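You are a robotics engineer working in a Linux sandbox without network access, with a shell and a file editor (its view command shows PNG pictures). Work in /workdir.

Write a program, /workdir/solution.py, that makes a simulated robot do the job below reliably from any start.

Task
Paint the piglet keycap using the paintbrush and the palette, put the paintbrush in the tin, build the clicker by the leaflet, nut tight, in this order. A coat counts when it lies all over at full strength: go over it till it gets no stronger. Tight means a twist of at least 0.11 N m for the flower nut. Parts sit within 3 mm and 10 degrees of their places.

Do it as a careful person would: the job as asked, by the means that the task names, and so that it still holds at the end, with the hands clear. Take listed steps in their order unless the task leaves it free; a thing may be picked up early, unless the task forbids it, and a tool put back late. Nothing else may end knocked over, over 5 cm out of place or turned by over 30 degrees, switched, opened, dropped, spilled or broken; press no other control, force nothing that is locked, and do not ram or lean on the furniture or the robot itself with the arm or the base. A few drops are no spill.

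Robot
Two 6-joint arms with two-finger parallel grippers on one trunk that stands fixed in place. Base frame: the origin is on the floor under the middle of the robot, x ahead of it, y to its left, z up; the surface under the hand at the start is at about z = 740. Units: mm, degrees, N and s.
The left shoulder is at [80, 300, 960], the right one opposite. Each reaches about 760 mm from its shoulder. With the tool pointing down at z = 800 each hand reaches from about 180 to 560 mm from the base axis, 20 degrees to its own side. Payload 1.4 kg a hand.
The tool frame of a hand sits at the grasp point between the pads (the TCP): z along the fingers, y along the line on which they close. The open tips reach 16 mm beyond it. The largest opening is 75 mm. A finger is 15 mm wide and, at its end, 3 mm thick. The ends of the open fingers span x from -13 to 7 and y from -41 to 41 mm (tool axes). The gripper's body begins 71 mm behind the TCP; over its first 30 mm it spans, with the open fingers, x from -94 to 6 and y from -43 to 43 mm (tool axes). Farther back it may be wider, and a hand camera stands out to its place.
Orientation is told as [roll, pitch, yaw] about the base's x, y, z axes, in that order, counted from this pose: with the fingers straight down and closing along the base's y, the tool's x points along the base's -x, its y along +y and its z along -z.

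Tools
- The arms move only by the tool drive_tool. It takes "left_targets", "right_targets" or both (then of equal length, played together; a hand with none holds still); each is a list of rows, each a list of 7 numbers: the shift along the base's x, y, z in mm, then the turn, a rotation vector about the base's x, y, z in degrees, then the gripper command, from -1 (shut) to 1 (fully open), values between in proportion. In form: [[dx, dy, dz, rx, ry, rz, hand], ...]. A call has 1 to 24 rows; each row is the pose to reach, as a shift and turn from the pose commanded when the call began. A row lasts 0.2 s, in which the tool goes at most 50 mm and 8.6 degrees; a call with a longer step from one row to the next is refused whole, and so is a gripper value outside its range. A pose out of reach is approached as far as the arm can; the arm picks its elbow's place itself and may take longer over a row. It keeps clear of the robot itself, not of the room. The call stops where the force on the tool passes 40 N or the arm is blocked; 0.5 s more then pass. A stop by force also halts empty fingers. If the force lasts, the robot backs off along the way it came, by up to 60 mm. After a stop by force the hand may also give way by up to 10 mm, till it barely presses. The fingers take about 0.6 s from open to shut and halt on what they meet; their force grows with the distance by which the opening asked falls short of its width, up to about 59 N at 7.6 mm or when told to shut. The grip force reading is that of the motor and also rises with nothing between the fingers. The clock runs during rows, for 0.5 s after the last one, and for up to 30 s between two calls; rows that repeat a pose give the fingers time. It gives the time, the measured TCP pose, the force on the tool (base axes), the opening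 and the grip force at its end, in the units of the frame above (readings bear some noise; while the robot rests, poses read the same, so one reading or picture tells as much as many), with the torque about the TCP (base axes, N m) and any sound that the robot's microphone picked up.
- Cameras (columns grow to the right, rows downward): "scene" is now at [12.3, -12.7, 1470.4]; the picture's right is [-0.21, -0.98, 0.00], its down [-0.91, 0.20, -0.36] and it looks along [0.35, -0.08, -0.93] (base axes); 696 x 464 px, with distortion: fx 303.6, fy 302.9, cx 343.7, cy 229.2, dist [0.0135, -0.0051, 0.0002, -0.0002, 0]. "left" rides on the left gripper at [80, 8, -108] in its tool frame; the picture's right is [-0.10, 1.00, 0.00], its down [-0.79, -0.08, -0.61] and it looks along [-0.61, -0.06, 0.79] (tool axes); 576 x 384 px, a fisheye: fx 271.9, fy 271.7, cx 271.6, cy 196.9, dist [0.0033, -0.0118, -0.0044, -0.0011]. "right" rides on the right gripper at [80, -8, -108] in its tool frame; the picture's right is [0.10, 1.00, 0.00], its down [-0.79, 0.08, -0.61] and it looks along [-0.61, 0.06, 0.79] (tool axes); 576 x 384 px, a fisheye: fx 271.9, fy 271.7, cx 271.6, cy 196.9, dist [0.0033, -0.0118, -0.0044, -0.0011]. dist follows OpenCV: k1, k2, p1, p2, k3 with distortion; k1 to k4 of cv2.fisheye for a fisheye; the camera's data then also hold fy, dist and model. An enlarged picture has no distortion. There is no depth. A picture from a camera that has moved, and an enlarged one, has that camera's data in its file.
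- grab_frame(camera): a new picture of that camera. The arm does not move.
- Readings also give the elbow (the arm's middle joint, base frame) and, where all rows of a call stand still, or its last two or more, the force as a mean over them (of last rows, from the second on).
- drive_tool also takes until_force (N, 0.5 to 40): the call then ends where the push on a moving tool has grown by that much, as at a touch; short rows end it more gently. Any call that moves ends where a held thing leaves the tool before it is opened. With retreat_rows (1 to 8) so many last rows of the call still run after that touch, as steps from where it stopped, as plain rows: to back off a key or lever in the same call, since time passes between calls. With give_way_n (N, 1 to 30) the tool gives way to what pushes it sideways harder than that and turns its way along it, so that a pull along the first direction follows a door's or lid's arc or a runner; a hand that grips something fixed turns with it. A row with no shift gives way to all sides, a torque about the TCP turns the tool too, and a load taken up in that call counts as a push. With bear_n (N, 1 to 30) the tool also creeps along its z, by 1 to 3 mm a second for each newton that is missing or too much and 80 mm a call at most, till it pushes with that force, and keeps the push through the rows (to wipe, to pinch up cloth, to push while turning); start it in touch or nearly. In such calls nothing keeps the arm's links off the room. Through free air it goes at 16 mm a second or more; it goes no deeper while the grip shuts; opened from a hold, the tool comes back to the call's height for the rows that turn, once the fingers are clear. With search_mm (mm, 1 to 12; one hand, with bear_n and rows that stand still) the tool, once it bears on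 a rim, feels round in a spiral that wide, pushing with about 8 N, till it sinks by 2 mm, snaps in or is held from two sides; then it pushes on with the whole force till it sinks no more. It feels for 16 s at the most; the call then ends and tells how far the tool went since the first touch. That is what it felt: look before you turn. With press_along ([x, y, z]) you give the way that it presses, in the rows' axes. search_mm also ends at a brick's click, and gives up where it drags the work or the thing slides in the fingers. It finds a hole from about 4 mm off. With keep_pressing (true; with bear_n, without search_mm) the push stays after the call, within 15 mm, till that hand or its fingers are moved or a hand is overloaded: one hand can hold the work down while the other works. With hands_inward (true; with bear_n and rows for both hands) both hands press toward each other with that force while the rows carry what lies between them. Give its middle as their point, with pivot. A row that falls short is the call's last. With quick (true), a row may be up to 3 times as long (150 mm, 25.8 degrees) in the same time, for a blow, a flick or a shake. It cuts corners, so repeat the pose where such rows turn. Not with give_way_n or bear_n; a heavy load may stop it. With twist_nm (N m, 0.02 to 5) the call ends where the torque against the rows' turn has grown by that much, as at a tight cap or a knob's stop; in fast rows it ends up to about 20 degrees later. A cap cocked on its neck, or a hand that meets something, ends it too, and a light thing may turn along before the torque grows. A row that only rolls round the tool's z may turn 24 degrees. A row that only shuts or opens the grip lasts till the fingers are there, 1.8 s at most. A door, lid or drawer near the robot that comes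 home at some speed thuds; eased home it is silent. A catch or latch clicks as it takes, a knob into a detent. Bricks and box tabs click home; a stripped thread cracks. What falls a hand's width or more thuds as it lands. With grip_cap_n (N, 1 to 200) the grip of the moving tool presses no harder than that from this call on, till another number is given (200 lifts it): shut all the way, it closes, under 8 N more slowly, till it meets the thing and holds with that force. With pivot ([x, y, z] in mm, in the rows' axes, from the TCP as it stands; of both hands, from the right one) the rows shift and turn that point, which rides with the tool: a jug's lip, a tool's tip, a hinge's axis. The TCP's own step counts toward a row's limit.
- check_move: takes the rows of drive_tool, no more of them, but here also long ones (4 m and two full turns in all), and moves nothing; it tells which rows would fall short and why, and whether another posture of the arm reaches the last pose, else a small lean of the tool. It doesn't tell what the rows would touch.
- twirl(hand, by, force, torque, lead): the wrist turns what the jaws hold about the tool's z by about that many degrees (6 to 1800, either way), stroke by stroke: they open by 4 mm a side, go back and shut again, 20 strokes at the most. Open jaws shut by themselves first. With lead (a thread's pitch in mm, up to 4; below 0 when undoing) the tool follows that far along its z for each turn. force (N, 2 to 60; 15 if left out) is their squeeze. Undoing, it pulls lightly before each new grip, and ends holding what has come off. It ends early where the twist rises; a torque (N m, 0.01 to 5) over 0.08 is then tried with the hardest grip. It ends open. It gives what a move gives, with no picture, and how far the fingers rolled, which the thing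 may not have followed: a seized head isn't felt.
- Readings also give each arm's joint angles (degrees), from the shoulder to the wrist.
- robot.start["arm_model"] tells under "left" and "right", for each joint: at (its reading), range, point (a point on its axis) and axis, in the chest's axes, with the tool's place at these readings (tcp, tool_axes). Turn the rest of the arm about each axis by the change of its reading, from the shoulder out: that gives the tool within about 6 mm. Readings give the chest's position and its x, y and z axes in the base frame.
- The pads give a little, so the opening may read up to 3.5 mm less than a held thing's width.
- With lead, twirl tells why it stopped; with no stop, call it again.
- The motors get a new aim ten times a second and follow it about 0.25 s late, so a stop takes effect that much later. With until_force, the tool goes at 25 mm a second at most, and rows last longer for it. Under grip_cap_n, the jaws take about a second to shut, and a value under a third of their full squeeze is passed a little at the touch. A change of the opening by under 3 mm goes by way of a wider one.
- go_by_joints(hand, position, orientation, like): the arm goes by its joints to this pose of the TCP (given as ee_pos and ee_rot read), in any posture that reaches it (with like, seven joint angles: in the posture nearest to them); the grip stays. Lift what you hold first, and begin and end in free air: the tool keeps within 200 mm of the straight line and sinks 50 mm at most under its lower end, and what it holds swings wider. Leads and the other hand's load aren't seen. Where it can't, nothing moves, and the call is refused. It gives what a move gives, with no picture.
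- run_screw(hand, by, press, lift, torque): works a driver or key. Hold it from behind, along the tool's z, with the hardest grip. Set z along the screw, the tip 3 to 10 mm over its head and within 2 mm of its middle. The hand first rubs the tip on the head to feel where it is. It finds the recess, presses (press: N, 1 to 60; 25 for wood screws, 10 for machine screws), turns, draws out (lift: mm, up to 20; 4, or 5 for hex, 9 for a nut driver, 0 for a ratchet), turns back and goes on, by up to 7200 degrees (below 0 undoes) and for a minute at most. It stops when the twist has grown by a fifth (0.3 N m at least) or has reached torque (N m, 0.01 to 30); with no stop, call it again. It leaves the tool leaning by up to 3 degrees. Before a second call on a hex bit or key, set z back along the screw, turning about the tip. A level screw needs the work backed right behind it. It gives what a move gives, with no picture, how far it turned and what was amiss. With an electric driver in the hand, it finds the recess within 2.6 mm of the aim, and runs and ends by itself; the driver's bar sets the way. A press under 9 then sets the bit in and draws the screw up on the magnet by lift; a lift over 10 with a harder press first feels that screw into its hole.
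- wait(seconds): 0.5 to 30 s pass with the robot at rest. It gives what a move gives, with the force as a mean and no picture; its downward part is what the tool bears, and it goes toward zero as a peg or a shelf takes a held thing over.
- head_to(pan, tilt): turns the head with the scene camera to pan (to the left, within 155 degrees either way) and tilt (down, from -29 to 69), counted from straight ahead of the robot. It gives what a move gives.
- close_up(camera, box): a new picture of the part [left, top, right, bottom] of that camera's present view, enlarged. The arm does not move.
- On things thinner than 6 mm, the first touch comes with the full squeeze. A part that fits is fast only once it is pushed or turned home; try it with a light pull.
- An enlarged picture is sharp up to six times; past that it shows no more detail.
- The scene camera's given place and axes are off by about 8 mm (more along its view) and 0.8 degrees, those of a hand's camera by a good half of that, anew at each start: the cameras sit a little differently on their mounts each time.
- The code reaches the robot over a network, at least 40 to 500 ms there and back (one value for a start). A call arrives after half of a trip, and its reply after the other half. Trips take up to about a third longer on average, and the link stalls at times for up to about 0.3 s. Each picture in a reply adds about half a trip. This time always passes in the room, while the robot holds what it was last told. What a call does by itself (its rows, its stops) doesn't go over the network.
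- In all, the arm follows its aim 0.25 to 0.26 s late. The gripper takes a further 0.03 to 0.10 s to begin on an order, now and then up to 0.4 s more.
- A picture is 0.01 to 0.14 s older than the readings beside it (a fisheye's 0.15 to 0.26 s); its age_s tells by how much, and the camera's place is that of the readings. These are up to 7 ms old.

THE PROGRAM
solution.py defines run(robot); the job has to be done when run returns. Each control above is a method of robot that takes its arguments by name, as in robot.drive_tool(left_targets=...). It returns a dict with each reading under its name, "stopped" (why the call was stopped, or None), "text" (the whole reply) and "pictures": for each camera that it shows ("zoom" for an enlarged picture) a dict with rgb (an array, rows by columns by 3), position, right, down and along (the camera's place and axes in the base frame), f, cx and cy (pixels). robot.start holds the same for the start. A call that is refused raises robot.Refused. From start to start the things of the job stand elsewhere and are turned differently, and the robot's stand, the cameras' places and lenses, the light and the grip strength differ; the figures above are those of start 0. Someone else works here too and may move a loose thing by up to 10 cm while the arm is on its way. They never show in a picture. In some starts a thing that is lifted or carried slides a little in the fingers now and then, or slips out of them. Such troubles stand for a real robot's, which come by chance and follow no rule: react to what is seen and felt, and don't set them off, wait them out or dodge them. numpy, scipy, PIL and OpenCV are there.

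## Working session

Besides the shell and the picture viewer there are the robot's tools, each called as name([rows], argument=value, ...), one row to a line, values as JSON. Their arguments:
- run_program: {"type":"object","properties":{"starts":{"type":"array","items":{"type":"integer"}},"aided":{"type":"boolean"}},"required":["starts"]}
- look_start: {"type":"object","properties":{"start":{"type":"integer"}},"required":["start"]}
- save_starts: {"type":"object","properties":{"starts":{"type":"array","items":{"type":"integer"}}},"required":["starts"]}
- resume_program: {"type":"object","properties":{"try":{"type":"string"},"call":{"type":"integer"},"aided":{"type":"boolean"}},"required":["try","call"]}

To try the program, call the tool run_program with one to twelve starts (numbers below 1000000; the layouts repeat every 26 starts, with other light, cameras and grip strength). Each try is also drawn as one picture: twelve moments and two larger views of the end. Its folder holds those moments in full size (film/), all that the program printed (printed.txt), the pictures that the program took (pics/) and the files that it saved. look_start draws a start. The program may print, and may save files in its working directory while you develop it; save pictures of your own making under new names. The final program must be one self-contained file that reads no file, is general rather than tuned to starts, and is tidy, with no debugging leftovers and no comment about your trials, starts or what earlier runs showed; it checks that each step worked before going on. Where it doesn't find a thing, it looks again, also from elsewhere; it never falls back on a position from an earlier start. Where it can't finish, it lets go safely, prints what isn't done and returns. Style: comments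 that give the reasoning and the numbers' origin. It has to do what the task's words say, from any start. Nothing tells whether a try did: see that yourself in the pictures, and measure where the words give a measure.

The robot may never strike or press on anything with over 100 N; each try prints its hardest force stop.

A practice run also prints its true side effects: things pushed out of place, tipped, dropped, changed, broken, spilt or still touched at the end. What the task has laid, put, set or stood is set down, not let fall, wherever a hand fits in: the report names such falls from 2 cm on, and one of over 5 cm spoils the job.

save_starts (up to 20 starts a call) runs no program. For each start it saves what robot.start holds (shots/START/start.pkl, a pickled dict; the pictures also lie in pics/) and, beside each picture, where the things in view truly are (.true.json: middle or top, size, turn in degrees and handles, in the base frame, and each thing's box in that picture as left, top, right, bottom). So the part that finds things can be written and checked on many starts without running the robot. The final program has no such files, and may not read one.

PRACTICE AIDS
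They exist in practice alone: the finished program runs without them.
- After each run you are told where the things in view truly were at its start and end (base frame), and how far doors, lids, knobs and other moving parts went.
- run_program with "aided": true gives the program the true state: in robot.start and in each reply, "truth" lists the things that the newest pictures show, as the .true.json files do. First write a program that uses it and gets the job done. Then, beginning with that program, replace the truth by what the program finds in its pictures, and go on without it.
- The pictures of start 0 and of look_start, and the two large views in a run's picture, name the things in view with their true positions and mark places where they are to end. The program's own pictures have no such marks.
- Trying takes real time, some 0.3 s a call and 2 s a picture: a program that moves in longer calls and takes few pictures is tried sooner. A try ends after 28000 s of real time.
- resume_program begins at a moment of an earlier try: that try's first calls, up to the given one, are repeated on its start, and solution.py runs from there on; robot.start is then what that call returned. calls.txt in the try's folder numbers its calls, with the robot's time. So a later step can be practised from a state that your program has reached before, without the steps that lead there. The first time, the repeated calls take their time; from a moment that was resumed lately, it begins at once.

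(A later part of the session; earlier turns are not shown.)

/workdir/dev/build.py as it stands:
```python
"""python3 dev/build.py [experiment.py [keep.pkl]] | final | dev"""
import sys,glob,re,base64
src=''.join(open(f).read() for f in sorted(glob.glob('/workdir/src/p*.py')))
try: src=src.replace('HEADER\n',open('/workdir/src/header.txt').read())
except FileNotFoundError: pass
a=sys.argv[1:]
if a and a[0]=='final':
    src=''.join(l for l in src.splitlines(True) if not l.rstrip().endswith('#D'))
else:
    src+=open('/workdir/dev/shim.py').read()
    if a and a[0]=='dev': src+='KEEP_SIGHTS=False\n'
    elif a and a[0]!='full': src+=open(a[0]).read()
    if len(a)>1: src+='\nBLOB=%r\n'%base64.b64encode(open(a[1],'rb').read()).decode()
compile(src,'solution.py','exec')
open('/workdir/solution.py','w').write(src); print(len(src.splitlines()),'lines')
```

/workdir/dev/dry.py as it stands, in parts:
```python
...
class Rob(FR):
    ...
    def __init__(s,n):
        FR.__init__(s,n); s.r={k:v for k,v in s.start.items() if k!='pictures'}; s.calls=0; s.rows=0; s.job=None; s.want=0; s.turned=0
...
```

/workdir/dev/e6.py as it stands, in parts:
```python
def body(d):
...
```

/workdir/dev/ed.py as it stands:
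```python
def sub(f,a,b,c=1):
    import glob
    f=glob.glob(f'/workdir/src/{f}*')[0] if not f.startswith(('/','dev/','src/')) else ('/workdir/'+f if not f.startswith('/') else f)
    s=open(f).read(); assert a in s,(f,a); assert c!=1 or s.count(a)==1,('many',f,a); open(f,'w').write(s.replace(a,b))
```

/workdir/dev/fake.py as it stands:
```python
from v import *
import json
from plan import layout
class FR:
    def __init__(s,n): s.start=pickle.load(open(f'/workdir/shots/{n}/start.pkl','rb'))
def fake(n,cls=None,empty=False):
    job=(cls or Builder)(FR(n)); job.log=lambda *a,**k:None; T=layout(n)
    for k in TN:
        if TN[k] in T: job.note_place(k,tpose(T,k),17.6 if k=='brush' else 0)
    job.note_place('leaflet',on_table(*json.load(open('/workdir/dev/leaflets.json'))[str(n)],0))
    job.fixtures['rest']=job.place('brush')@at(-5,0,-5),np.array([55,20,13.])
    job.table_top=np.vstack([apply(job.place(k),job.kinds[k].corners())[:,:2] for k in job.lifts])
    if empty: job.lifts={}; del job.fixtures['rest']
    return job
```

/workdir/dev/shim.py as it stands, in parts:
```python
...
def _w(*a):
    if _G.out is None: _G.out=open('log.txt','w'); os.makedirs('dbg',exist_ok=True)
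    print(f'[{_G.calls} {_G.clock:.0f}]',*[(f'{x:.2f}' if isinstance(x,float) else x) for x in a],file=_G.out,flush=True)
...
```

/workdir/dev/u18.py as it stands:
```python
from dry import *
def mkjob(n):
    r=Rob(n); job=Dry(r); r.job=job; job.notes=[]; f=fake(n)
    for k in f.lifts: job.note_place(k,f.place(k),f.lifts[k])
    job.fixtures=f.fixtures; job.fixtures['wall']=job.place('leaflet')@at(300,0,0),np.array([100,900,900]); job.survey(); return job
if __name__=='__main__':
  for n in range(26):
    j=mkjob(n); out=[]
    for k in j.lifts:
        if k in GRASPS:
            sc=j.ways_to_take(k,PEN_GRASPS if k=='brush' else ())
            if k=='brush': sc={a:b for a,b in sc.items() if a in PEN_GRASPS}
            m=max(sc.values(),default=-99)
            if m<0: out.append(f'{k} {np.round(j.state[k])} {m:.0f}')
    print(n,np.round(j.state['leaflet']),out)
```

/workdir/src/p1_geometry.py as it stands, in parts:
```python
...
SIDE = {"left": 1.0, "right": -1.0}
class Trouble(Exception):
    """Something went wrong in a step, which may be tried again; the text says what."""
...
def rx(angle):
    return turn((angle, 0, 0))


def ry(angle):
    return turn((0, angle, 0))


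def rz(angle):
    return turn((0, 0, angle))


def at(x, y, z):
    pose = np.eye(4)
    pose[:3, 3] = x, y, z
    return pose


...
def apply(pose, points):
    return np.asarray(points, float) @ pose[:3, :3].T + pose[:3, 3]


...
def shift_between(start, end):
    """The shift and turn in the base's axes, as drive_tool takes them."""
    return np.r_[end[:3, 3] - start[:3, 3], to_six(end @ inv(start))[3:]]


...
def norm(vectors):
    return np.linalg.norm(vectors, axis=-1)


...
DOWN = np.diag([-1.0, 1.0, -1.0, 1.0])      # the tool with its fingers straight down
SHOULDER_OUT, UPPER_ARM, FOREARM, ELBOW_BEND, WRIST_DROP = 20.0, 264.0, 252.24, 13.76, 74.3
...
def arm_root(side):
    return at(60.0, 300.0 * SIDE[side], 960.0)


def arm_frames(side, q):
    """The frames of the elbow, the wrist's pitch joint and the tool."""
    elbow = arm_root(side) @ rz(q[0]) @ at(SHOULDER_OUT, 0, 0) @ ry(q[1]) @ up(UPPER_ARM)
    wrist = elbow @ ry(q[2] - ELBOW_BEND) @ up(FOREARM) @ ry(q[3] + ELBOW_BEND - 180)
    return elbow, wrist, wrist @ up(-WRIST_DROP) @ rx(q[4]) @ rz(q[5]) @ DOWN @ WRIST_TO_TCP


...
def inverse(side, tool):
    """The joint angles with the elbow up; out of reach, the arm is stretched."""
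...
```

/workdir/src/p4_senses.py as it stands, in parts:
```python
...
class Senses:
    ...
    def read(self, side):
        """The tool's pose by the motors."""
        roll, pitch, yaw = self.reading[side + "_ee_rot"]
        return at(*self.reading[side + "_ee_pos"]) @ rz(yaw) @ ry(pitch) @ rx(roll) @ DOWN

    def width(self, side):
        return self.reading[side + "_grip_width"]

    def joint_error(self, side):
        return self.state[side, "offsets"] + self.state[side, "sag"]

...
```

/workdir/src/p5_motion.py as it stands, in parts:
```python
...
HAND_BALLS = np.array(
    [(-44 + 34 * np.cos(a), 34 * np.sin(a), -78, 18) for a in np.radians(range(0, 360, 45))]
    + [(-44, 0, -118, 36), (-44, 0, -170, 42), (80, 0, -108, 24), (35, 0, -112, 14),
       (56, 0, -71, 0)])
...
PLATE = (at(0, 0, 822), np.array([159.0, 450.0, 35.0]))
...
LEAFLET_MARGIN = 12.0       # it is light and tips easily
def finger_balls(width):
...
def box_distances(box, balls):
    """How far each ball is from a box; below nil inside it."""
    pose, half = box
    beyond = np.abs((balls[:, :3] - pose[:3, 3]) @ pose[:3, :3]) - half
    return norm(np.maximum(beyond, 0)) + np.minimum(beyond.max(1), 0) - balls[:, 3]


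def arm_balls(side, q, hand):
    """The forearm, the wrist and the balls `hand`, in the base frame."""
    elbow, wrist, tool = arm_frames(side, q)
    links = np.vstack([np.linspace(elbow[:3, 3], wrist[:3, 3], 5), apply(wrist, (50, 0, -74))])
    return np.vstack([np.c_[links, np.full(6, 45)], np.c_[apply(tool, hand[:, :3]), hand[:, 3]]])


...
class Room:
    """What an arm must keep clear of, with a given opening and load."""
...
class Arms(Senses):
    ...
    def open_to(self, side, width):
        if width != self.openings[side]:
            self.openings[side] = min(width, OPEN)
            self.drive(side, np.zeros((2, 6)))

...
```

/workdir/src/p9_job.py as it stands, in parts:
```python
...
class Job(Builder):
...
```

```bash
cd /workdir; grep -B1 "meet the robot" runs/054_start0/log.txt | grep '>' | cut -c1-200;  grep -B1 "meet the robot" runs/054_start4/log.txt | grep '>' | head -2| cut -c1-200; cat > dev/u33.py <<'EOF'
import sys,glob,numpy as np
exec(''.join(open(f).read() for f in sorted(glob.glob('/workdir/src/p*.py'))))
np.set_printoptions(precision=1,suppress=True,linewidth=200)
P=(at(0,0,826),np.array([159,450,32.5]))
for pos,(r,p,y) in (([245.9,117.8,785.5],[0.2,-16.6,-132.2]),([191.8,70.9,823.4],[-1.7,31.5,38.6]),([192.5,72.4,829.8],[-1,32.1,39.8]),([222.6,354.1,840.7],[-0.6,-2.3,36.8])):
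    T=at(*pos)@rz(y)@ry(p)@rx(r)@DOWN; q=inverse('left',T)
    for w in (47,75):
        H=np.vstack([HAND_BALLS[:-3],(81,10,-124,20),finger_balls(w)]); B=np.c_[apply(T,H[:,:3]),H[:,3]]
        d=box_distances(P,B); e=arm_frames('left',q)[0][:3,3]; s=apply(arm_root('left')@rz(q[0]),(20,0,0))
        sp=np.vstack([np.linspace((60,300,860),s,6),np.linspace(s,e,20)[:17]])
        print(pos,w,d.min().round(1),B[d.argmin()],(norm(B[:,None,:3]-sp)-B[:,3:]).min()-46,q)
EOF
python3 dev/u33.py
```

```text
[58 79]    > drive l 6 [-4.2, -2.1, -30.4, -0.3, 0.3, -0.5, 0.3]  => [245.9, 117.8, 785.5] [0.2, -16.6, -132.2] F [0.9, 1.5, 2.8] T [0.06, 0.04, -0.05] w 46.90 0.10 
[66 94]    > drive l 12 [12.7, -29.6, -77.5, 15.1, 18.9, 41.9, 0.3]  => [191.8, 70.9, 823.4] [-1.7, 31.5, 38.6] F [-2.9, 2.2, 1.4] T [0.05, -0.02, -0.02] w 46.90 0.00 
[67 96]    > drive l 10 [-1.3, 2.5, -10.4, -0.1, 0.6, 0.3, 0.3]  => [192.5, 72.4, 829.8] [-1.0, 32.1, 39.8] F [-1.8, -0.1, 1.0] T [0.03, 0.07, 0.0] w 46.90 0.00 
[68 98]    > drive l 9 [-2.0, 1.0, -16.8, -0.2, -0.2, -0.6, 0.3]  => [190.6, 72.8, 870.3] [-1.1, 32.1, 39.0] F [-3.5, 1.5, 0.8] T [0.04, 0.09, 0.04] w 46.90 0.10 
[71 103]    > drive l 5 [-3.9, 1.3, -29.7, 0.2, 0.7, -0.1, 0.3]  => [192.6, 72.0, 814.2] [-1.9, 31.9, 38.6] F [1.2, -0.5, 1.2] T [0.04, 0.06, 0.01] w 46.90 0.20 
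[73 107]    > drive l 10 [-1.6, -0.8, -5.4, -0.2, 0.0, -0.1, 0.3]  => [191.3, 71.9, 870.7] [-1.5, 32.1, 38.8] F [0.5, 1.1, 1.1] T [0.03, -0.01, -0.01] w 46.90 0.10 
[74 109]    > drive l 8 [-2.5, 1.3, -56.8, 0.0, 0.3, -0.0, 0.3]  => [190.9, 72.1, 871.1] [-1.4, 32.1, 38.9] F [0.1, -0.4, 0.4] T [0.06, 0.02, 0.01] w 46.90 0.00 
[618 1183]    > drive l 22 [-30.2, 2.5, 51.2, 4.0, 1.8, -131.7, 0.3]  => [222.6, 354.1, 840.7] [-0.6, -2.3, 36.8] F [0.3, -0.1, -0.7] T [0.01, -0.02, 0.02] w 47.20 0.10 
[619 1184]    > drive l 19 [30.1, 4.1, -29.8, 4.7, 1.0, -125.2, 0.3]  => [222.5, 354.1, 840.7] [-0.6, -2.3, 36.8] F [1.3, 0.4, 0.0] T [0.04, -0.01, 0.04] w 47.20 0.00 
[245.9, 117.8, 785.5] 47 7.9 [178.2  95.5 860.7  11.5] 143.65376583635623 [-43.3  14.6 136.1  28.9 -16.6 -88.8]
[245.9, 117.8, 785.5] 75 -2.4 [167.9 104.9 860.7  11.5] 143.65376583635623 [-43.3  14.6 136.1  28.9 -16.6 -88.8]
[191.8, 70.9, 823.4] 47 5.7 [166.2  81.9 814.    1.5] 150.6061135537783 [-33.2  21.4 131.5  36.2 -30.4  69.8]
[191.8, 70.9, 823.4] 75 -3.2 [157.3  92.7 813.7   1.5] 142.37041926471596 [-33.2  21.4 131.5  36.2 -30.4  69.8]
[192.5, 72.4, 829.8] 47 6.1 [166.6  83.1 820.8   1.5] 149.54447605469633 [-32.6  20.5 131.1  38.1 -30.8  70. ]
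[192.5, 72.4, 829.8] 75 -2.9 [157.6  93.7 820.6   1.5] 140.67515562241582 [-32.6  20.5 131.1  38.1 -30.8  70. ]
[222.6, 354.1, 840.7] 47 33.1 [197.9 374.6 869.6   7.4] 2.6540784628855505 [ 22.1  -5.7 143.2  40.1   0.   14.7]
[222.6, 354.1, 840.7] 75 25.0 [189.5 385.8 869.5   7.4] 2.6540784628855505 [ 22.1  -5.7 143.2  40.1   0.   14.7]
```

```bash
cd /workdir; cat > dev/x31.py <<'EOF'

def experiment(robot):
    job=Job(robot); side='left'
    P=(at(0,0,826),np.array([159,450,32.5]))
    for w in (75,47,20):
        job.open_to(side,w)
        start=job.read(side); res=[]
        for yaw,lean in ((39,31),(-60,15),(-132,-16)):
          line=''
          for x in range(170,270,5):
            R=rz(yaw)@ry(lean)@DOWN
            a=at(x+110,72,800)@R; b=at(x,72,800)@R
            r=robot._r.check_move(left_targets=[[*map(float,shift_between(start,t)),2*w/75-1] for t in (a,b)])
            line+='X' if 'body' in r['text'] else '.'
          res.append(line)
        _w(w,*res)
EOF
python3 dev/build.py dev/x31.py
```

```text
2374 lines
```

run_program(starts=[0], aided=true)

```text
start 0: the program ran to its end; ended at 55 s after 182 calls; force stops 0; side effects: none; picture: runs/057_start0/film.png
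truly, at the start (base frame, mm): paintbrush middle [310.0, -308.0, 762.0], turned 2.0 degrees; piglet keycap middle [246.0, 120.0, 747.0], turned -40.0 degrees; palette middle [400.0, -224.0, 745.0], turned -104.0 degrees; tin top [229.0, -242.0, 744.0], turned -94.0 degrees; clicker base middle [275.0, -48.0, 759.0], turned -4.0 degrees; clicker cover middle [512.0, 285.0, 744.0], turned 163.0 degrees; flower nut middle [244.0, 279.0, 747.0], turned 67.0 degrees; hen keycap middle [354.0, 281.0, 747.0], turned 106.0 degrees; cow keycap middle [388.0, 50.0, 747.0], turned -85.0 degrees; panda keycap middle [209.0, 194.0, 747.0], turned -91.0 degrees; brush rest middle [311.0, -313.0, 752.0], turned -88.0 degrees; tin middle [229.0, -242.0, 749.0], turned -94.0 degrees; fourth switch stem middle [311.0, -50.0, 774.0], slid to -0.0 (shut 0.0, open 3.0); third switch stem middle [273.0, -48.0, 774.0], slid to -0.0 (shut 0.0, open 3.0); leaflet middle [582.0, -49.0, 873.0], turned -90.0 degrees; second switch stem middle [235.0, -45.0, 774.0], slid to -0.0 (shut 0.0, open 3.0)
truly, at the end (base frame, mm): paintbrush middle [310.0, -308.0, 762.0], turned 2.0 degrees; piglet keycap middle [246.0, 120.0, 747.0], turned -40.0 degrees; palette middle [400.0, -224.0, 745.0], turned -104.0 degrees; tin top [229.0, -242.0, 744.0], turned -94.0 degrees; clicker base middle [275.0, -48.0, 759.0], turned -4.0 degrees; clicker cover middle [512.0, 285.0, 744.0], turned 163.0 degrees; flower nut middle [244.0, 279.0, 747.0], turned 67.0 degrees; hen keycap middle [354.0, 281.0, 747.0], turned 106.0 degrees; cow keycap middle [388.0, 50.0, 747.0], turned -85.0 degrees; panda keycap middle [209.0, 194.0, 747.0], turned -91.0 degrees; brush rest middle [311.0, -313.0, 752.0], turned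 -88.0 degrees; tin middle [229.0, -242.0, 749.0], turned -94.0 degrees; fourth switch stem middle [311.0, -50.0, 774.0], slid to -0.0 (shut 0.0, open 3.0); third switch stem middle [273.0, -48.0, 774.0], slid to -0.0 (shut 0.0, open 3.0); leaflet middle [582.0, -49.0, 873.0], turned -90.0 degrees; second switch stem middle [235.0, -45.0, 774.0], slid to -0.0 (shut 0.0, open 3.0)
truly, parts that move: fourth switch stem slides from 0 (shut) to 3 (open) mm: -0 at the start, -0 to -0 on the way, -0 at the end; third switch stem slides from 0 (shut) to 3 (open) mm: -0 at the start, -0 to -0 on the way, -0 at the end; second switch stem slides from 0 (shut) to 3 (open) mm: -0 at the start, -0 to -0 on the way, -0 at the end
```

```bash
cd /workdir; cat runs/057_start0/log.txt | cut -c1-200
```

```text
[0 0] 75 XXXXXX.............. XXXXXXXXX........... XXXXXXXXXXXXXX......
[1 18]    > drive l 2 [0.0, 0.0, 0.0, 0.0, 0.0, 0.0, 0.3]  => [396.8, 300.6, 882.3] [-0.2, 0.4, 0.0] F [0.9, -0.2, -0.9] T [-0.03, 0.01, 0.04] w 47.10 0.10 
[1 18] 47 XXXX................ XXXXXXX............. XXXXXXXXXXXX........
[2 37]    > drive l 2 [0.0, 0.0, 0.0, 0.0, 0.0, 0.0, -0.5]  => [396.8, 300.6, 882.3] [-0.2, 0.4, 0.0] F [-0.1, 0.1, 0.2] T [-0.04, 0.0, -0.02] w 20.10 0.10 
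[2 37] 20 XX.................. XXXX................ XXXXXXXXXX..........
[2 37] END real 31.85
```

```bash
cd /workdir; cp -r src src_bak_0320; cat dev/ed.py; cat > dev/edit15.py <<'EOF'
from ed import sub
sub('p5','''(80, 0, -108, 24), (35, 0, -112, 14),
       (56, 0, -71, 0)])''','''(81, 9, -120, 24), (35, 0, -112, 14),
       (56, 5, -71, 0)])''')
sub('p5','''# The hand as balls (x, y, z, radius in the tool's frame): the gripper's round body, its motor and
# the wrist about the roll axis, then the camera, its stalk and its line of sight.''',
'''# The left hand as balls (x, y, z, radius in the tool's frame): the gripper's round body, its motor
# and the wrist about the roll axis, then the camera, its stalk and its line of sight.''')
sub('p5','''OPEN, SHUT = 75.0, 0.0
''','''COLUMN_RADIUS = 47.0        # of the shoulder's column and the upper arm, as check_move shows it
BODY_MARGIN = 6.0           # the soft arm is sent this far beyond where it comes to rest
OPEN, SHUT = 75.0, 0.0
''')
sub('p5','''def whole_arm(side, q, width):
    return arm_balls(side, q, np.vstack([HAND_BALLS, finger_balls(width)[::5]]))
''','''def hand_balls(side, width):
    return np.vstack([HAND_BALLS * (1, SIDE[side], 1, 1), finger_balls(width)])


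def whole_arm(side, q, width):
    return arm_balls(side, q, hand_balls(side, width)[np.r_[:12, 13:67:5]])


def body_clearance(side, q, hand):
    """How far a hand is from the slab, the shoulder's column and its own upper arm."""
    elbow, _, tool = arm_frames(side, q)
    column = arm_root(side)[:3, 3] - np.outer((90, 60, 30), (0, 0, 1))
    upper_arm = np.linspace(apply(arm_root(side) @ rz(q[0]), (SHOULDER_OUT, 0, 0)), elbow[:3, 3], 10)
    balls = np.c_[apply(tool, hand[:, :3]), hand[:, 3]]
    apart = norm(balls[:, None, :3] - np.vstack([column, upper_arm[:-2]])) - balls[:, 3:]
    return min(box_distances(PLATE, balls).min(), apart.min() - COLUMN_RADIUS)
''')
sub('p5','''    def __init__(self, side, width, boxes, other_arm, load=None):
        self.side, self.boxes, self.other_arm = side, boxes, other_arm
        self.hand = np.vstack([HAND_BALLS, finger_balls(width)])
''','''    def __init__(self, arms, side, width, boxes, other_arm, load=None):
        self.side, self.boxes, self.other_arm = side, boxes, other_arm
        self.joint_error, self.body_margin = arms.joint_error(side), arms.body_margin
        self.hand = hand_balls(side, width)
        self.bare_hand = self.hand[self.hand[:, 3] > 0]
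''')
sub('p5','''        if self.other_arm is not None:
            apart''','''        # The robot stops any move that, by its readings, would meet its own body.
        least = min(least, body_clearance(self.side, q - self.joint_error, self.bare_hand)
                    - self.body_margin)
        if self.other_arm is not None:
            apart''')
sub('p5','''        self.leaflet_margin = LEAFLET_MARGIN

    def box''','''        self.leaflet_margin, self.body_margin = LEAFLET_MARGIN, BODY_MARGIN

    def box''')
sub('p5','''        return Room(side, self.width(side) if width is None else width, boxes, other_arm,''',
'''        return Room(self, side, self.width(side) if width is None else width, boxes, other_arm,''')
sub('p5','''            raise Trouble(f"the {side} arm has come to the end of its reach")''',
'''            self.body_margin += 3 * ("robot's body" in self.reading["text"])
            raise Trouble(f"the {side} arm has come to the end of its reach")''')
sub('p5','''as low as leaves 15 mm, drawn in if need be."""''','''as low as leaves 15 mm, drawn in or out if need be."""''')
sub('p5','itertools.product((0, 70, 150), (0, 15','itertools.product((0, 70, -50, 150, -100), (0, 15')
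EOF
cd dev; PYTHONPATH=.:$PYTHONPATH python3 edit15.py; cat dry.py; cat u26.py
```

```text
def sub(f,a,b,c=1):
    import glob
    f=glob.glob(f'/workdir/src/{f}*')[0] if not f.startswith(('/','dev/','src/')) else ('/workdir/'+f if not f.startswith('/') else f)
    s=open(f).read(); assert a in s,(f,a); assert c!=1 or s.count(a)==1,('many',f,a); open(f,'w').write(s.replace(a,b))
from fake import *
import copy,traceback
class Rob(FR):
    class Refused(Exception): pass
    def __init__(s,n):
        FR.__init__(s,n); s.r={k:v for k,v in s.start.items() if k!='pictures'}; s.calls=0; s.rows=0; s.job=None; s.want=0; s.turned=0
    def drive_tool(s,**k):
        s.calls+=1; s.r=dict(s.r); s.r['text']='snap'; s.r['stopped']=None
        for side in SIDE:
            rows=k.get(side+'_targets')
            if rows is None: continue
            R=np.array(rows); s.rows+=len(R)
            if len(R)>24: raise Exception('too many rows')
            P=s.job.read(side); prev=P
            for row in R:
                Q=turn(row[3:6])@P; Q[:3,3]=P[:3,3]+row[:3]; d=shift_between(prev,Q); prev=Q
                if norm(d[:3])>50 or norm(d[3:])>8.6: raise Exception(f'long row {d}')
            M=(Q@inv(DOWN)); s.r[side+'_ee_pos']=Q[:3,3].copy()
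            s.r[side+'_ee_rot']=np.degrees([np.arctan2(M[2,1],M[2,2]),-np.arcsin(M[2,0]),np.arctan2(M[1,0],M[0,0])])
            w=(R[-1,6]+1)*37.5
            if w>0: s.r[side+'_grip_width']=w
            elif s.r[side+'_grip_width']>s.want-.7 and side not in s.job.loads and not norm(R[:,:6]).any(): s.r[side+'_grip_width']=s.want-.7
            s.r[side+'_ft_torque']=[0,0,0]
            if 'twist_nm' in k:
                s.turned+=1; s.r[side+'_ft_torque']=[0,0,.4*(s.turned>2)]
        return s.r
    def head_to(s,**k): return s.r
class Dry(Job):
    def log(s,*a,**k):
        if a[0] in SHOW: s.notes.append(' '.join(f'{x:.0f}' if isinstance(x,float) else str(np.round(x).astype(int).tolist()) if isinstance(x,np.ndarray) else str(x) for x in a))
        if a[0]=='route' and a[-1] is not None and a[-1]<0: s.notes.append(f'route {a[1]} {a[-1]:.0f}')
    def survey(s):
        s.table_top=s.find_table(s.lenses['scene'])
        for side in SIDE:
            s.openings[side]=69; s.move(side,parked(side))
    def look_at(s,*a): return True
    def look_for(s,*a,**k): return []
    def look_in_hand(s,*a): return True
    def find_fingers(s,*a): return True
    def grip(s,side,name,grasp): s.robot.want=grasp.width; s.log('grip',side[0],name,tuple(grasp)[3:],float(s.grasp_scores(name,s.place(name),[(side,grasp)]).get((side,grasp),-99))); Job.grip(s,side,name,grasp)
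    def tints(s): return np.full((2,4),0. if s.bare_tint is None else .2)
    def find_tuft(s): return np.array([0.,0])
    def look_at_brush(s,*a): return True
    def aim_at_stud(s): pass
    def scrub(s,x,y):
        l={k:v.copy() for k,v in s.leads.items()}; Job.scrub(s,x,y); s.leads=l; return 0
    def brush_is_in_tin(s): return True
    def part_height(s): return 0
    def turn_nut(s,*a):
        s.robot.want=25.5; Job.turn_nut(s,*a); return s.robot.turned>2, 5 if s.robot.turned>2 else a[2]-a[3]
    def find_part(s,side,name,guess): return s.seat('nut',27) if s.robot.turned else guess if name!='nut' else s.seat('nut',33)
    def leave(s,name,h): s.release('left'); s.add_part(name)
SHOW=set(os.environ.get('SHOW','site,relay,TROUBLE').split(','))
def dry(n):
    r=Rob(n); job=Dry(r); r.job=job; job.notes=[]; f=fake(n)
    for k in f.lifts: job.note_place(k,f.place(k),f.lifts[k])
    if 'nut' not in f.lifts: job.note_place('nut',on_table(300,330,0))
    job.fixtures=f.fixtures; job.fixtures['wall']=job.place('leaflet')@at(300,0,0),np.array([100,900,900]); t=time.time(); ok=True
    for task,step in job.steps():
        try:
            for i in range(3):
                try: step(); break
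                except Trouble as e:
                    job.notes.append(f'TROUBLE {task}: {e}')
                    if i==2: raise
        except Trouble as e: ok=False; break
        except Exception: job.notes.append(traceback.format_exc()[-900:]); ok=False; break
    print(n,'OK' if ok else 'BAD',r.calls,r.rows,f'{time.time()-t:.0f}s',' | '.join(job.notes),flush=True)
    return job
if __name__=='__main__':
    from multiprocessing import Pool
    def one(n): dry(n)
    with Pool(2) as p: p.map(one,[int(a) for a in sys.argv[1:]] or range(26),1)
from u18 import *
def mc(n):
    rng=np.random.default_rng(n); j=mkjob(n); bad=[]; tot=0; rak=0
    edge=j.state['leaflet'][0]-340
    for k in ['nut','cover',*CAPS]:
        if k not in j.lifts: continue
        home=j.place(k)
        for t in range(8):
            a=rng.uniform(0,6.283); r=rng.uniform(50,100)
            pose=at(r*np.cos(a),r*np.sin(a),0)@home@rz(rng.uniform(-15,15))
            pts=apply(pose,footprint(*j.kinds[k].size[:2])); balls=np.c_[pts,np.full(len(pts),6)]
            j.leaflet_margin=0
            if pts[:,0].min()<edge or any(box_distances(b,balls).min()<0 for b in j.boxes((k,))): continue
            j.note_place(k,pose); tot+=1; ok=False
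            for m in (12,7,2):
                j.leaflet_margin=m
                if j.ways_to_take(k): ok=True; break
                if list(j.rake_plans(k)): ok=True; rak+=1; break
            if not ok:
                near=min((box_distances(j.box(o),balls).min()+6,o) for o in j.lifts if o!=k)
                bad.append(f'{n} {k} {j.state[k].round()} near {near[1]} {near[0]:.0f}')
            j.note_place(k,home)
    return tot,rak,bad
if __name__=='__main__':
    from multiprocessing import Pool
    with Pool(2) as p: R=p.map(mc,range(26),1)
    print(sum(r[0] for r in R),'moves; raked',sum(r[1] for r in R),'bad',sum(len(r[2]) for r in R))
    for r in R: print(*r[2],sep='\n',end='\n' if r[2] else '')
```

```bash
cd /workdir; sed -n 60,320p src/p2*
```

```text
    def add_dome(self, middle, a, b, angle, height, contrast):
        around = np.linspace(0, 2 * np.pi, int(8 + 3 * (a + b)), endpoint=False)[:, None]
        rise = np.linspace(0, 1.3, SECTION_POINTS)
        sections = np.stack(np.broadcast_arrays(a * np.cos(around) * np.cos(rise),
                                                b * np.sin(around) * np.cos(rise),
                                                height * np.sin(rise)), -1)
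        along = unit(np.c_[-a * np.sin(around), b * np.cos(around), 0 * around])
        self.add_pieces(apply(at(*middle) @ rz(angle), sections), apply(rz(angle), along),
                        contrast, 0)

    def add_line(self, start, end, contrast, spacing=1.5):
        """A straight edge, with the thing on its left as the camera sees it."""
        start, end = np.array(start, float), np.array(end, float)
        points = np.linspace(start, end, max(4, int(norm(end - start) / spacing)))[1:-1]
        self.add_pieces(points[:, None], unit(end - start), contrast, 0)

    def add_rod(self, xs, radii, contrast):
        """A round rod along x."""
        x = np.arange(xs[0] + 1, xs[-1] - 0.9, 2.0)
        radius = np.interp(x, xs, radii)[:, None]
        arc = np.radians(np.linspace(-55, 55, SECTION_POINTS))
        for way in (1, -1):
            sections = np.stack(np.broadcast_arrays(x[:, None], -way * radius * np.cos(arc),
                                                    radius * np.sin(arc)), -1)
            self.add_pieces(sections, (way, 0, 0), contrast, 0)

    def add_shape(self, other, pose, layer=0, edges=True):
        if edges:
            self.sections = np.concatenate([self.sections, apply(pose, other.sections)])
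            self.directions = np.vstack([self.directions, other.directions @ pose[:3, :3].T])
            self.contrasts = np.vstack([self.contrasts, other.contrasts])
            self.layers = np.r_[self.layers, other.layers + layer]
        self.solids += [(apply(pose, points), own + layer) for points, own in other.solids]
        return self

    def points(self):
        return self.sections.reshape(-1, 3)


def rounded(length, width, radius, spacing, x=0.0):
    """Evenly spaced points round a rectangle with rounded corners, anticlockwise."""
    angle = np.radians(np.concatenate([np.linspace(a, a + 90, 16) for a in (0, 90, 180, 270)]))
    corner = np.repeat([(1, 1), (-1, 1), (-1, -1), (1, -1)], 16, 0)
    path = (corner * (length / 2 - radius, width / 2 - radius)
            + radius * np.c_[np.cos(angle), np.sin(angle)])
    path = np.vstack([path, path[0]])
    run = np.r_[0, np.cumsum(norm(np.diff(path, axis=0)))]
    where = np.linspace(0, run[-1], 4 * int(run[-1] / spacing / 4 + 1), endpoint=False)
    return np.c_[x + np.interp(where, run, path[:, 0]), np.interp(where, run, path[:, 1]),
                 0 * where]


# Contrasts against the blue table; each is about nil for the table's own colour, so that a
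# shadow's edge does not count.
PALE, GREEN, YELLOW, RED = (1, 0, -0.6), (0, 1, -0.85), (0.5, 0.5, -0.7), (1, -0.5, -0.2)
WHITE = (PALE, (-0.14, 0, 0.46))        # nil for the yellow cover as well
DARK, RED_ON_PALE, HANDLE = (-0.33, -0.33, -0.33), (0, -0.5, -0.5), (1, -0.7, -0.3)

SWITCH_X = (-78.0, -40.0, -2.0, 36.0)
STUD_X = 85.0
BASE_TOP, HOUSING_TOP, STEM_TOP, STUD_TOP = 18.0, 28.0, 40.0, 37.8
COVER_HEIGHT, CAP_HEIGHT, NUT_HEIGHT = 8.0, 13.5, 14.0
BRUSH_RADIUS, BRUSH_TIP = 4.4, 97.0         # the tip from the middle
FERRULE = np.array([(53.0, 0, 8.7), (83.0, 0, 7.4)])        # the top of its two ends
COAT = 0.9                                  # how thick the paint lies
POOL_X = -30.0                              # the pink pool in the palette

# The leaflet's order from the far end to the nut, every face with its top to the base's +y.
CAPS = ("hen", "cow", "panda", "piglet")
COVER_TOP, CAP_SEAT = BASE_TOP + COVER_HEIGHT, 34.0
SEATS = {"cover": up(BASE_TOP), "nut": at(STUD_X, 0, COVER_TOP),
         **{animal: at(x, 0, CAP_SEAT) for x, animal in zip(SWITCH_X, CAPS)}}

# The raised marks of each face: x (mirrored where not nil), y, half axes, angle, height and how
# much they darken the green channel.
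FACES = {
    "hen": [(4.0, 8.4, 2.5, 3.7, -23, 1.55, 1), (0, 9.2, 2.24, 4.1, 0, 1.8, 1),
            (1.2, -8.0, 1.24, 2.2, 0, 0.75, 1), (5.5, -1.0, 1.44, 1.66, 0, 0.8, 1),
            (0, -3.4, 2.94, 2.34, 0, 1.4, 0.35)],
    "cow": [(10.1, 6.9, 4.4, 3.05, 42, 1.7, 1), (4.6, 0.5, 1.15, 1.32, 0, 0.8, 1)],
    "panda": [(8.5, 1.0, 4.3, 3.2, -35, 1.25, 1), (0, -2.5, 1.93, 1.35, 0, 0.8, 1),
              (3.0, 8.0, 1.14, 1.14, 0, 0.8, 1), (0, 8.5, 1.15, 1.53, 0, 0.8, 1)],
    "piglet": [(6.0, 1.0, 1.12, 1.3, 0, 0.75, 1), (0, -4.0, 4.3, 3.15, 0, 1.2, 0.45),
               (0, 9.0, 2.9, 1.6, 0, 1.0, 0.45)],
}


def face_marks(animal):
    for x, y, a, b, angle, height, ink in FACES[animal]:
        for mirror in (1, -1) if x else (1,):
            yield mirror * x, y, a, b, mirror * angle, height, ink


def cap_shape(animal=None, painted=()):
    """painted: the walls that bear a coat, each by the turn that takes the -x wall to it."""
    shape = Shape().add_slab(rounded(29, 29, 4.5, 1.0), 0, CAP_HEIGHT, WHITE, top=2.8)
    for yaw in painted:     # a coat stands out beyond the wall's rounded edges
        sections = apply(rz(-yaw), shape.sections)
        coated = sections[:, 0, 0] < -13.4
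        sections[coated, :, 0] = -14.5 - COAT
        sections[coated, :, 2] = np.linspace(-0.7, 12.3, SECTION_POINTS)
        shape.sections = apply(rz(yaw), sections)
        shape.directions[coated] = apply(rz(yaw), (0, -1, 0))
    for x, y, a, b, angle, height, _ in face_marks(animal) if animal else ():
        shape.add_dome((x, y, CAP_HEIGHT), a, b, angle, height, RED_ON_PALE)
    return shape


def base_shape(parts=()):
    """The base with the parts that have been built on to it."""
    shape = Shape().add_slab(rounded(215, 48, 10, 3), 2, BASE_TOP, GREEN, top=2, foot=1.5)
    covered = "cover" in parts
    for x, animal in zip(SWITCH_X, CAPS):
        if animal not in parts:
            if covered:     # the dark housing and the hole round it show as one
                shape.add_slab(rounded(17.3, 17.3, 1, 2, x), COVER_TOP, HOUSING_TOP, (0, -1, 0), 2,
                               top=2)
            else:
                shape.add_slab(rounded(15.6, 15.6, 1, 2, x), BASE_TOP, HOUSING_TOP, (0, -1, 0), 2,
                               top=1, walls=True)
            shape.add_slab(rounded(6.5, 6.5, 0.5, 1.2, x), HOUSING_TOP, STEM_TOP, (1, -1, 0), 3,
                           top=0.5, walls=True)
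    if "nut" not in parts:
        shape.add_slab(rounded(6, 6, 3, 1.2, STUD_X), COVER_TOP + 0.5, STUD_TOP,
                       (0, -0.6, 0.4) if covered else (1, -1, 0.3), 2, top=1.5, walls=True)
    # The nut may be turned any way, and the caps hide one another; so these only hide.
    for name in parts:
        part = cap_shape() if name in CAPS else nut_shape() if name == "nut" else cover_shape()
        shape.add_shape(part, SEATS[name], 1 if name == "cover" else 4, edges=name == "cover")
    return shape


def stud_shape():
    """The grey stud against the yellow cover, without its foot, which stands in a dark hole."""
    shape = Shape().add_slab(rounded(6, 6, 3, 0.4, STUD_X), COVER_TOP, STUD_TOP, (0, -0.5, 0.5),
                             top=1.6, walls=True)
    shape.solids.append((rounded(9, 9, 4.5, 1, STUD_X) + (0, 0, COVER_TOP), 1))
    return shape


def cover_shape(holes=False):
    shape = Shape().add_slab(rounded(211, 44, 9, 3), 0, COVER_HEIGHT, YELLOW, top=0.8)
    if holes:
        for x in SWITCH_X:
            shape.add_rim(rounded(17.3, 17.3, 0.1, 2, x), COVER_HEIGHT, (-0.6, -0.6, 0.4))
        shape.add_rim(rounded(7.6, 7.6, 3.8, 1.2, STUD_X), COVER_HEIGHT, (-0.6, -0.6, 0.4))
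    return shape


def nut_shape():
    """Five lobes, one of them along +x, on a narrow collar that is hidden from above."""
    around = np.linspace(0, 2 * np.pi, 80, endpoint=False)
    reach = 12.88 + 0.92 * np.cos(5 * around)
    outline = np.c_[reach * np.cos(around), reach * np.sin(around), 0 * around]
    shape = Shape().add_slab(outline, 3.6, NUT_HEIGHT, RED, top=0.4, foot=0.4)
    return shape.add_rim(rounded(6.86, 6.86, 3.43, 1), NUT_HEIGHT, (-1, -0.3, -0.3))


def brush_shape():
    """The red handle and the ferrule, the tip toward +x."""
    shape = Shape()
    shape.add_rod((-100, -75, -50, -25, 0, 25, 53), (2.5, 3.2, 3.7, 4.0, 4.3, 4.4, 4.3), HANDLE)
    shape.add_rod((53, 83), (4.3, 3.0), PALE)
    shape.add_line((53, -3, 3), (53, 3, 3), HANDLE, 0.6)
    shape.add_line((-100, 2, 0), (-100, -2, 0), HANDLE, 0.6)
    return Shape().add_shape(shape, up(BRUSH_RADIUS))


def palette_shape():
    """The flat top with the mouths of its wells; the walls are too dim to tell from the table."""
    shape = Shape().add_rim(rounded(126, 72, 6, 3), 10, (0.5, 0.3, 0))
    shape.add_rim(rounded(52, 60, 0.1, 3, POOL_X), 10, (0, -0.7, -0.3))
    for x, y in itertools.product((18, 46), (-16.5, 16.5)):
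        shape.add_rim(rounded(22, 27, 0.1, 4, x) + (0, y, 0), 10, DARK)
    return shape


def leaflet_shape():
    """The sheet, from the middle of its foot; it leans away along +x."""
    shape, top = Shape(), (LEAFLET_LEAN * 265, 0, 265)
    shape.add_line((0, 210, 0), (0, -210, 0), PALE, 6)
    shape.add_line((0, -210, 0), np.multiply(top, 0.3) + (0, -210, 0), PALE, 6)
    shape.add_line(np.multiply(top, 0.3) + (0, 210, 0), (0, 210, 0), PALE, 6)
    return shape


LEAFLET_LEAN = 0.5      # mm back for each mm up


class Kind:
    """What is known of a thing beforehand.

    size is its box. It is searched for by its patches (length, width, middle along x, colours),
    turned by each of yaws; they look the same if the thing lies in one of the ways `others`.
    The thing itself looks the same after a turn by `period`. Its underside lies at one of the
    heights `lifts` over the table.
    """

    def __init__(self, shape, size, patches, yaws, others=(rz(0),), period=360, lifts=(0.0,)):
        self.shape, self.size, self.patches, self.yaws = shape, np.array(size, float), patches, yaws
        self.others, self.period, self.lifts = others, period, lifts
        self.is_long = max(size) > 100

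    def corners(self):
        return np.array(list(itertools.product((-0.5, 0.5), (-0.5, 0.5), (0, 1)))) * self.size


def cap_kind(animal, painted=()):
    return Kind(cap_shape(animal, painted), (29, 29, CAP_HEIGHT + 1.5),
                [(29, 29, 0, ["white", "pink", "rose"])], range(0, 90, 15))


EITHER_WAY = (rz(0), rz(180))
REDS = ["pink", "rose", "red"]
KINDS = {
    "base": Kind(base_shape(), (215, 48, STEM_TOP), [(215, 48, 0, ["green"])], range(0, 180, 4),
                 EITHER_WAY),
    "cover": Kind(cover_shape(True), (211, 44, COVER_HEIGHT), [(211, 44, 0, ["yellow", "wood"])],
                  range(0, 180, 4), EITHER_WAY),
    "leaflet": Kind(leaflet_shape(), (60, 420, 0), [(30, 420, 15, ["white"])], range(-20, 21, 2)),
    "tin": Kind(Shape().add_rim(rounded(250, 70, 8.4, 4), 18, PALE), (250, 70, 18),
                [(250, 70, 0, ["white"])], range(0, 180, 4), period=180),
    "palette": Kind(palette_shape(), (126, 72, 10),
                    [(126, 72, 0, ["white", "pink"]), (40, 46, POOL_X, REDS)], range(0, 360, 8)),
    # The brush lies on its rest, in the tin or on the table.
    "brush": Kind(brush_shape(), (200, 9, 9), [(153, 6, -23.5, REDS)], range(0, 180, 3),
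                  [at(x, 0, 0) @ way for x in (-8, 0, 8) for way in (rz(0), rz(180) @ at(47, 0, 0))],
                  lifts=(17.6, 0.0)),
    "nut": Kind(nut_shape(), (27.6, 27.6, NUT_HEIGHT), [(23, 23, 0, REDS)], (0,),
                [rz(angle) for angle in (0, 18, 36, 54)], period=72),
    **{animal: cap_kind(animal) for animal in CAPS},
}
BLANK_CAP, STUD = cap_shape(), stud_shape()

# Cross-sections of a finger from its tip back: z, the rear edge's x and the thickness. The edge
# on the camera's side runs straight.
FINGER = [(15.6, -5.0, 3.0), (-11.0, -27.0, 7.7), (-40.4, -72.0, 20.0), (-66.0, -90.0, 26.0)]
FINGER_FRONT = 6.3
GRIPPER_BODY = np.vstack([rounded(100, 86, 10, 15, -44) + (0, 0, z) for z in (-64, -101)])


def finger_solids(width):
    """Both fingers as convex pieces in the tool's frame."""
    return [np.array([(x, way * (width / 2 + y), z) for z, rear, thick in sections
                      for x in (FINGER_FRONT, rear) for y in (0, thick)])
            for way in (1, -1) for sections in zip(FINGER, FINGER[1:])]


def fingers_shape(width):
    """The edges that outline the open fingers in the hand's own camera."""
    shape = Shape()
    for way in (1, -1):
        inner = [(rear, way * width / 2, z) for z, rear, _ in FINGER[1::-1]]
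        outer = [(FINGER_FRONT, way * (width / 2 + thick), z) for z, _, thick in FINGER[:3]]
        path = (inner + [(FINGER_FRONT, way * width / 2, FINGER[0][0])] + outer)[::-way]
        for start, end in zip(path, path[1:]):
            shape.add_line(start, end, DARK, norm(np.subtract(start, end)) / 12)
    return shape
```

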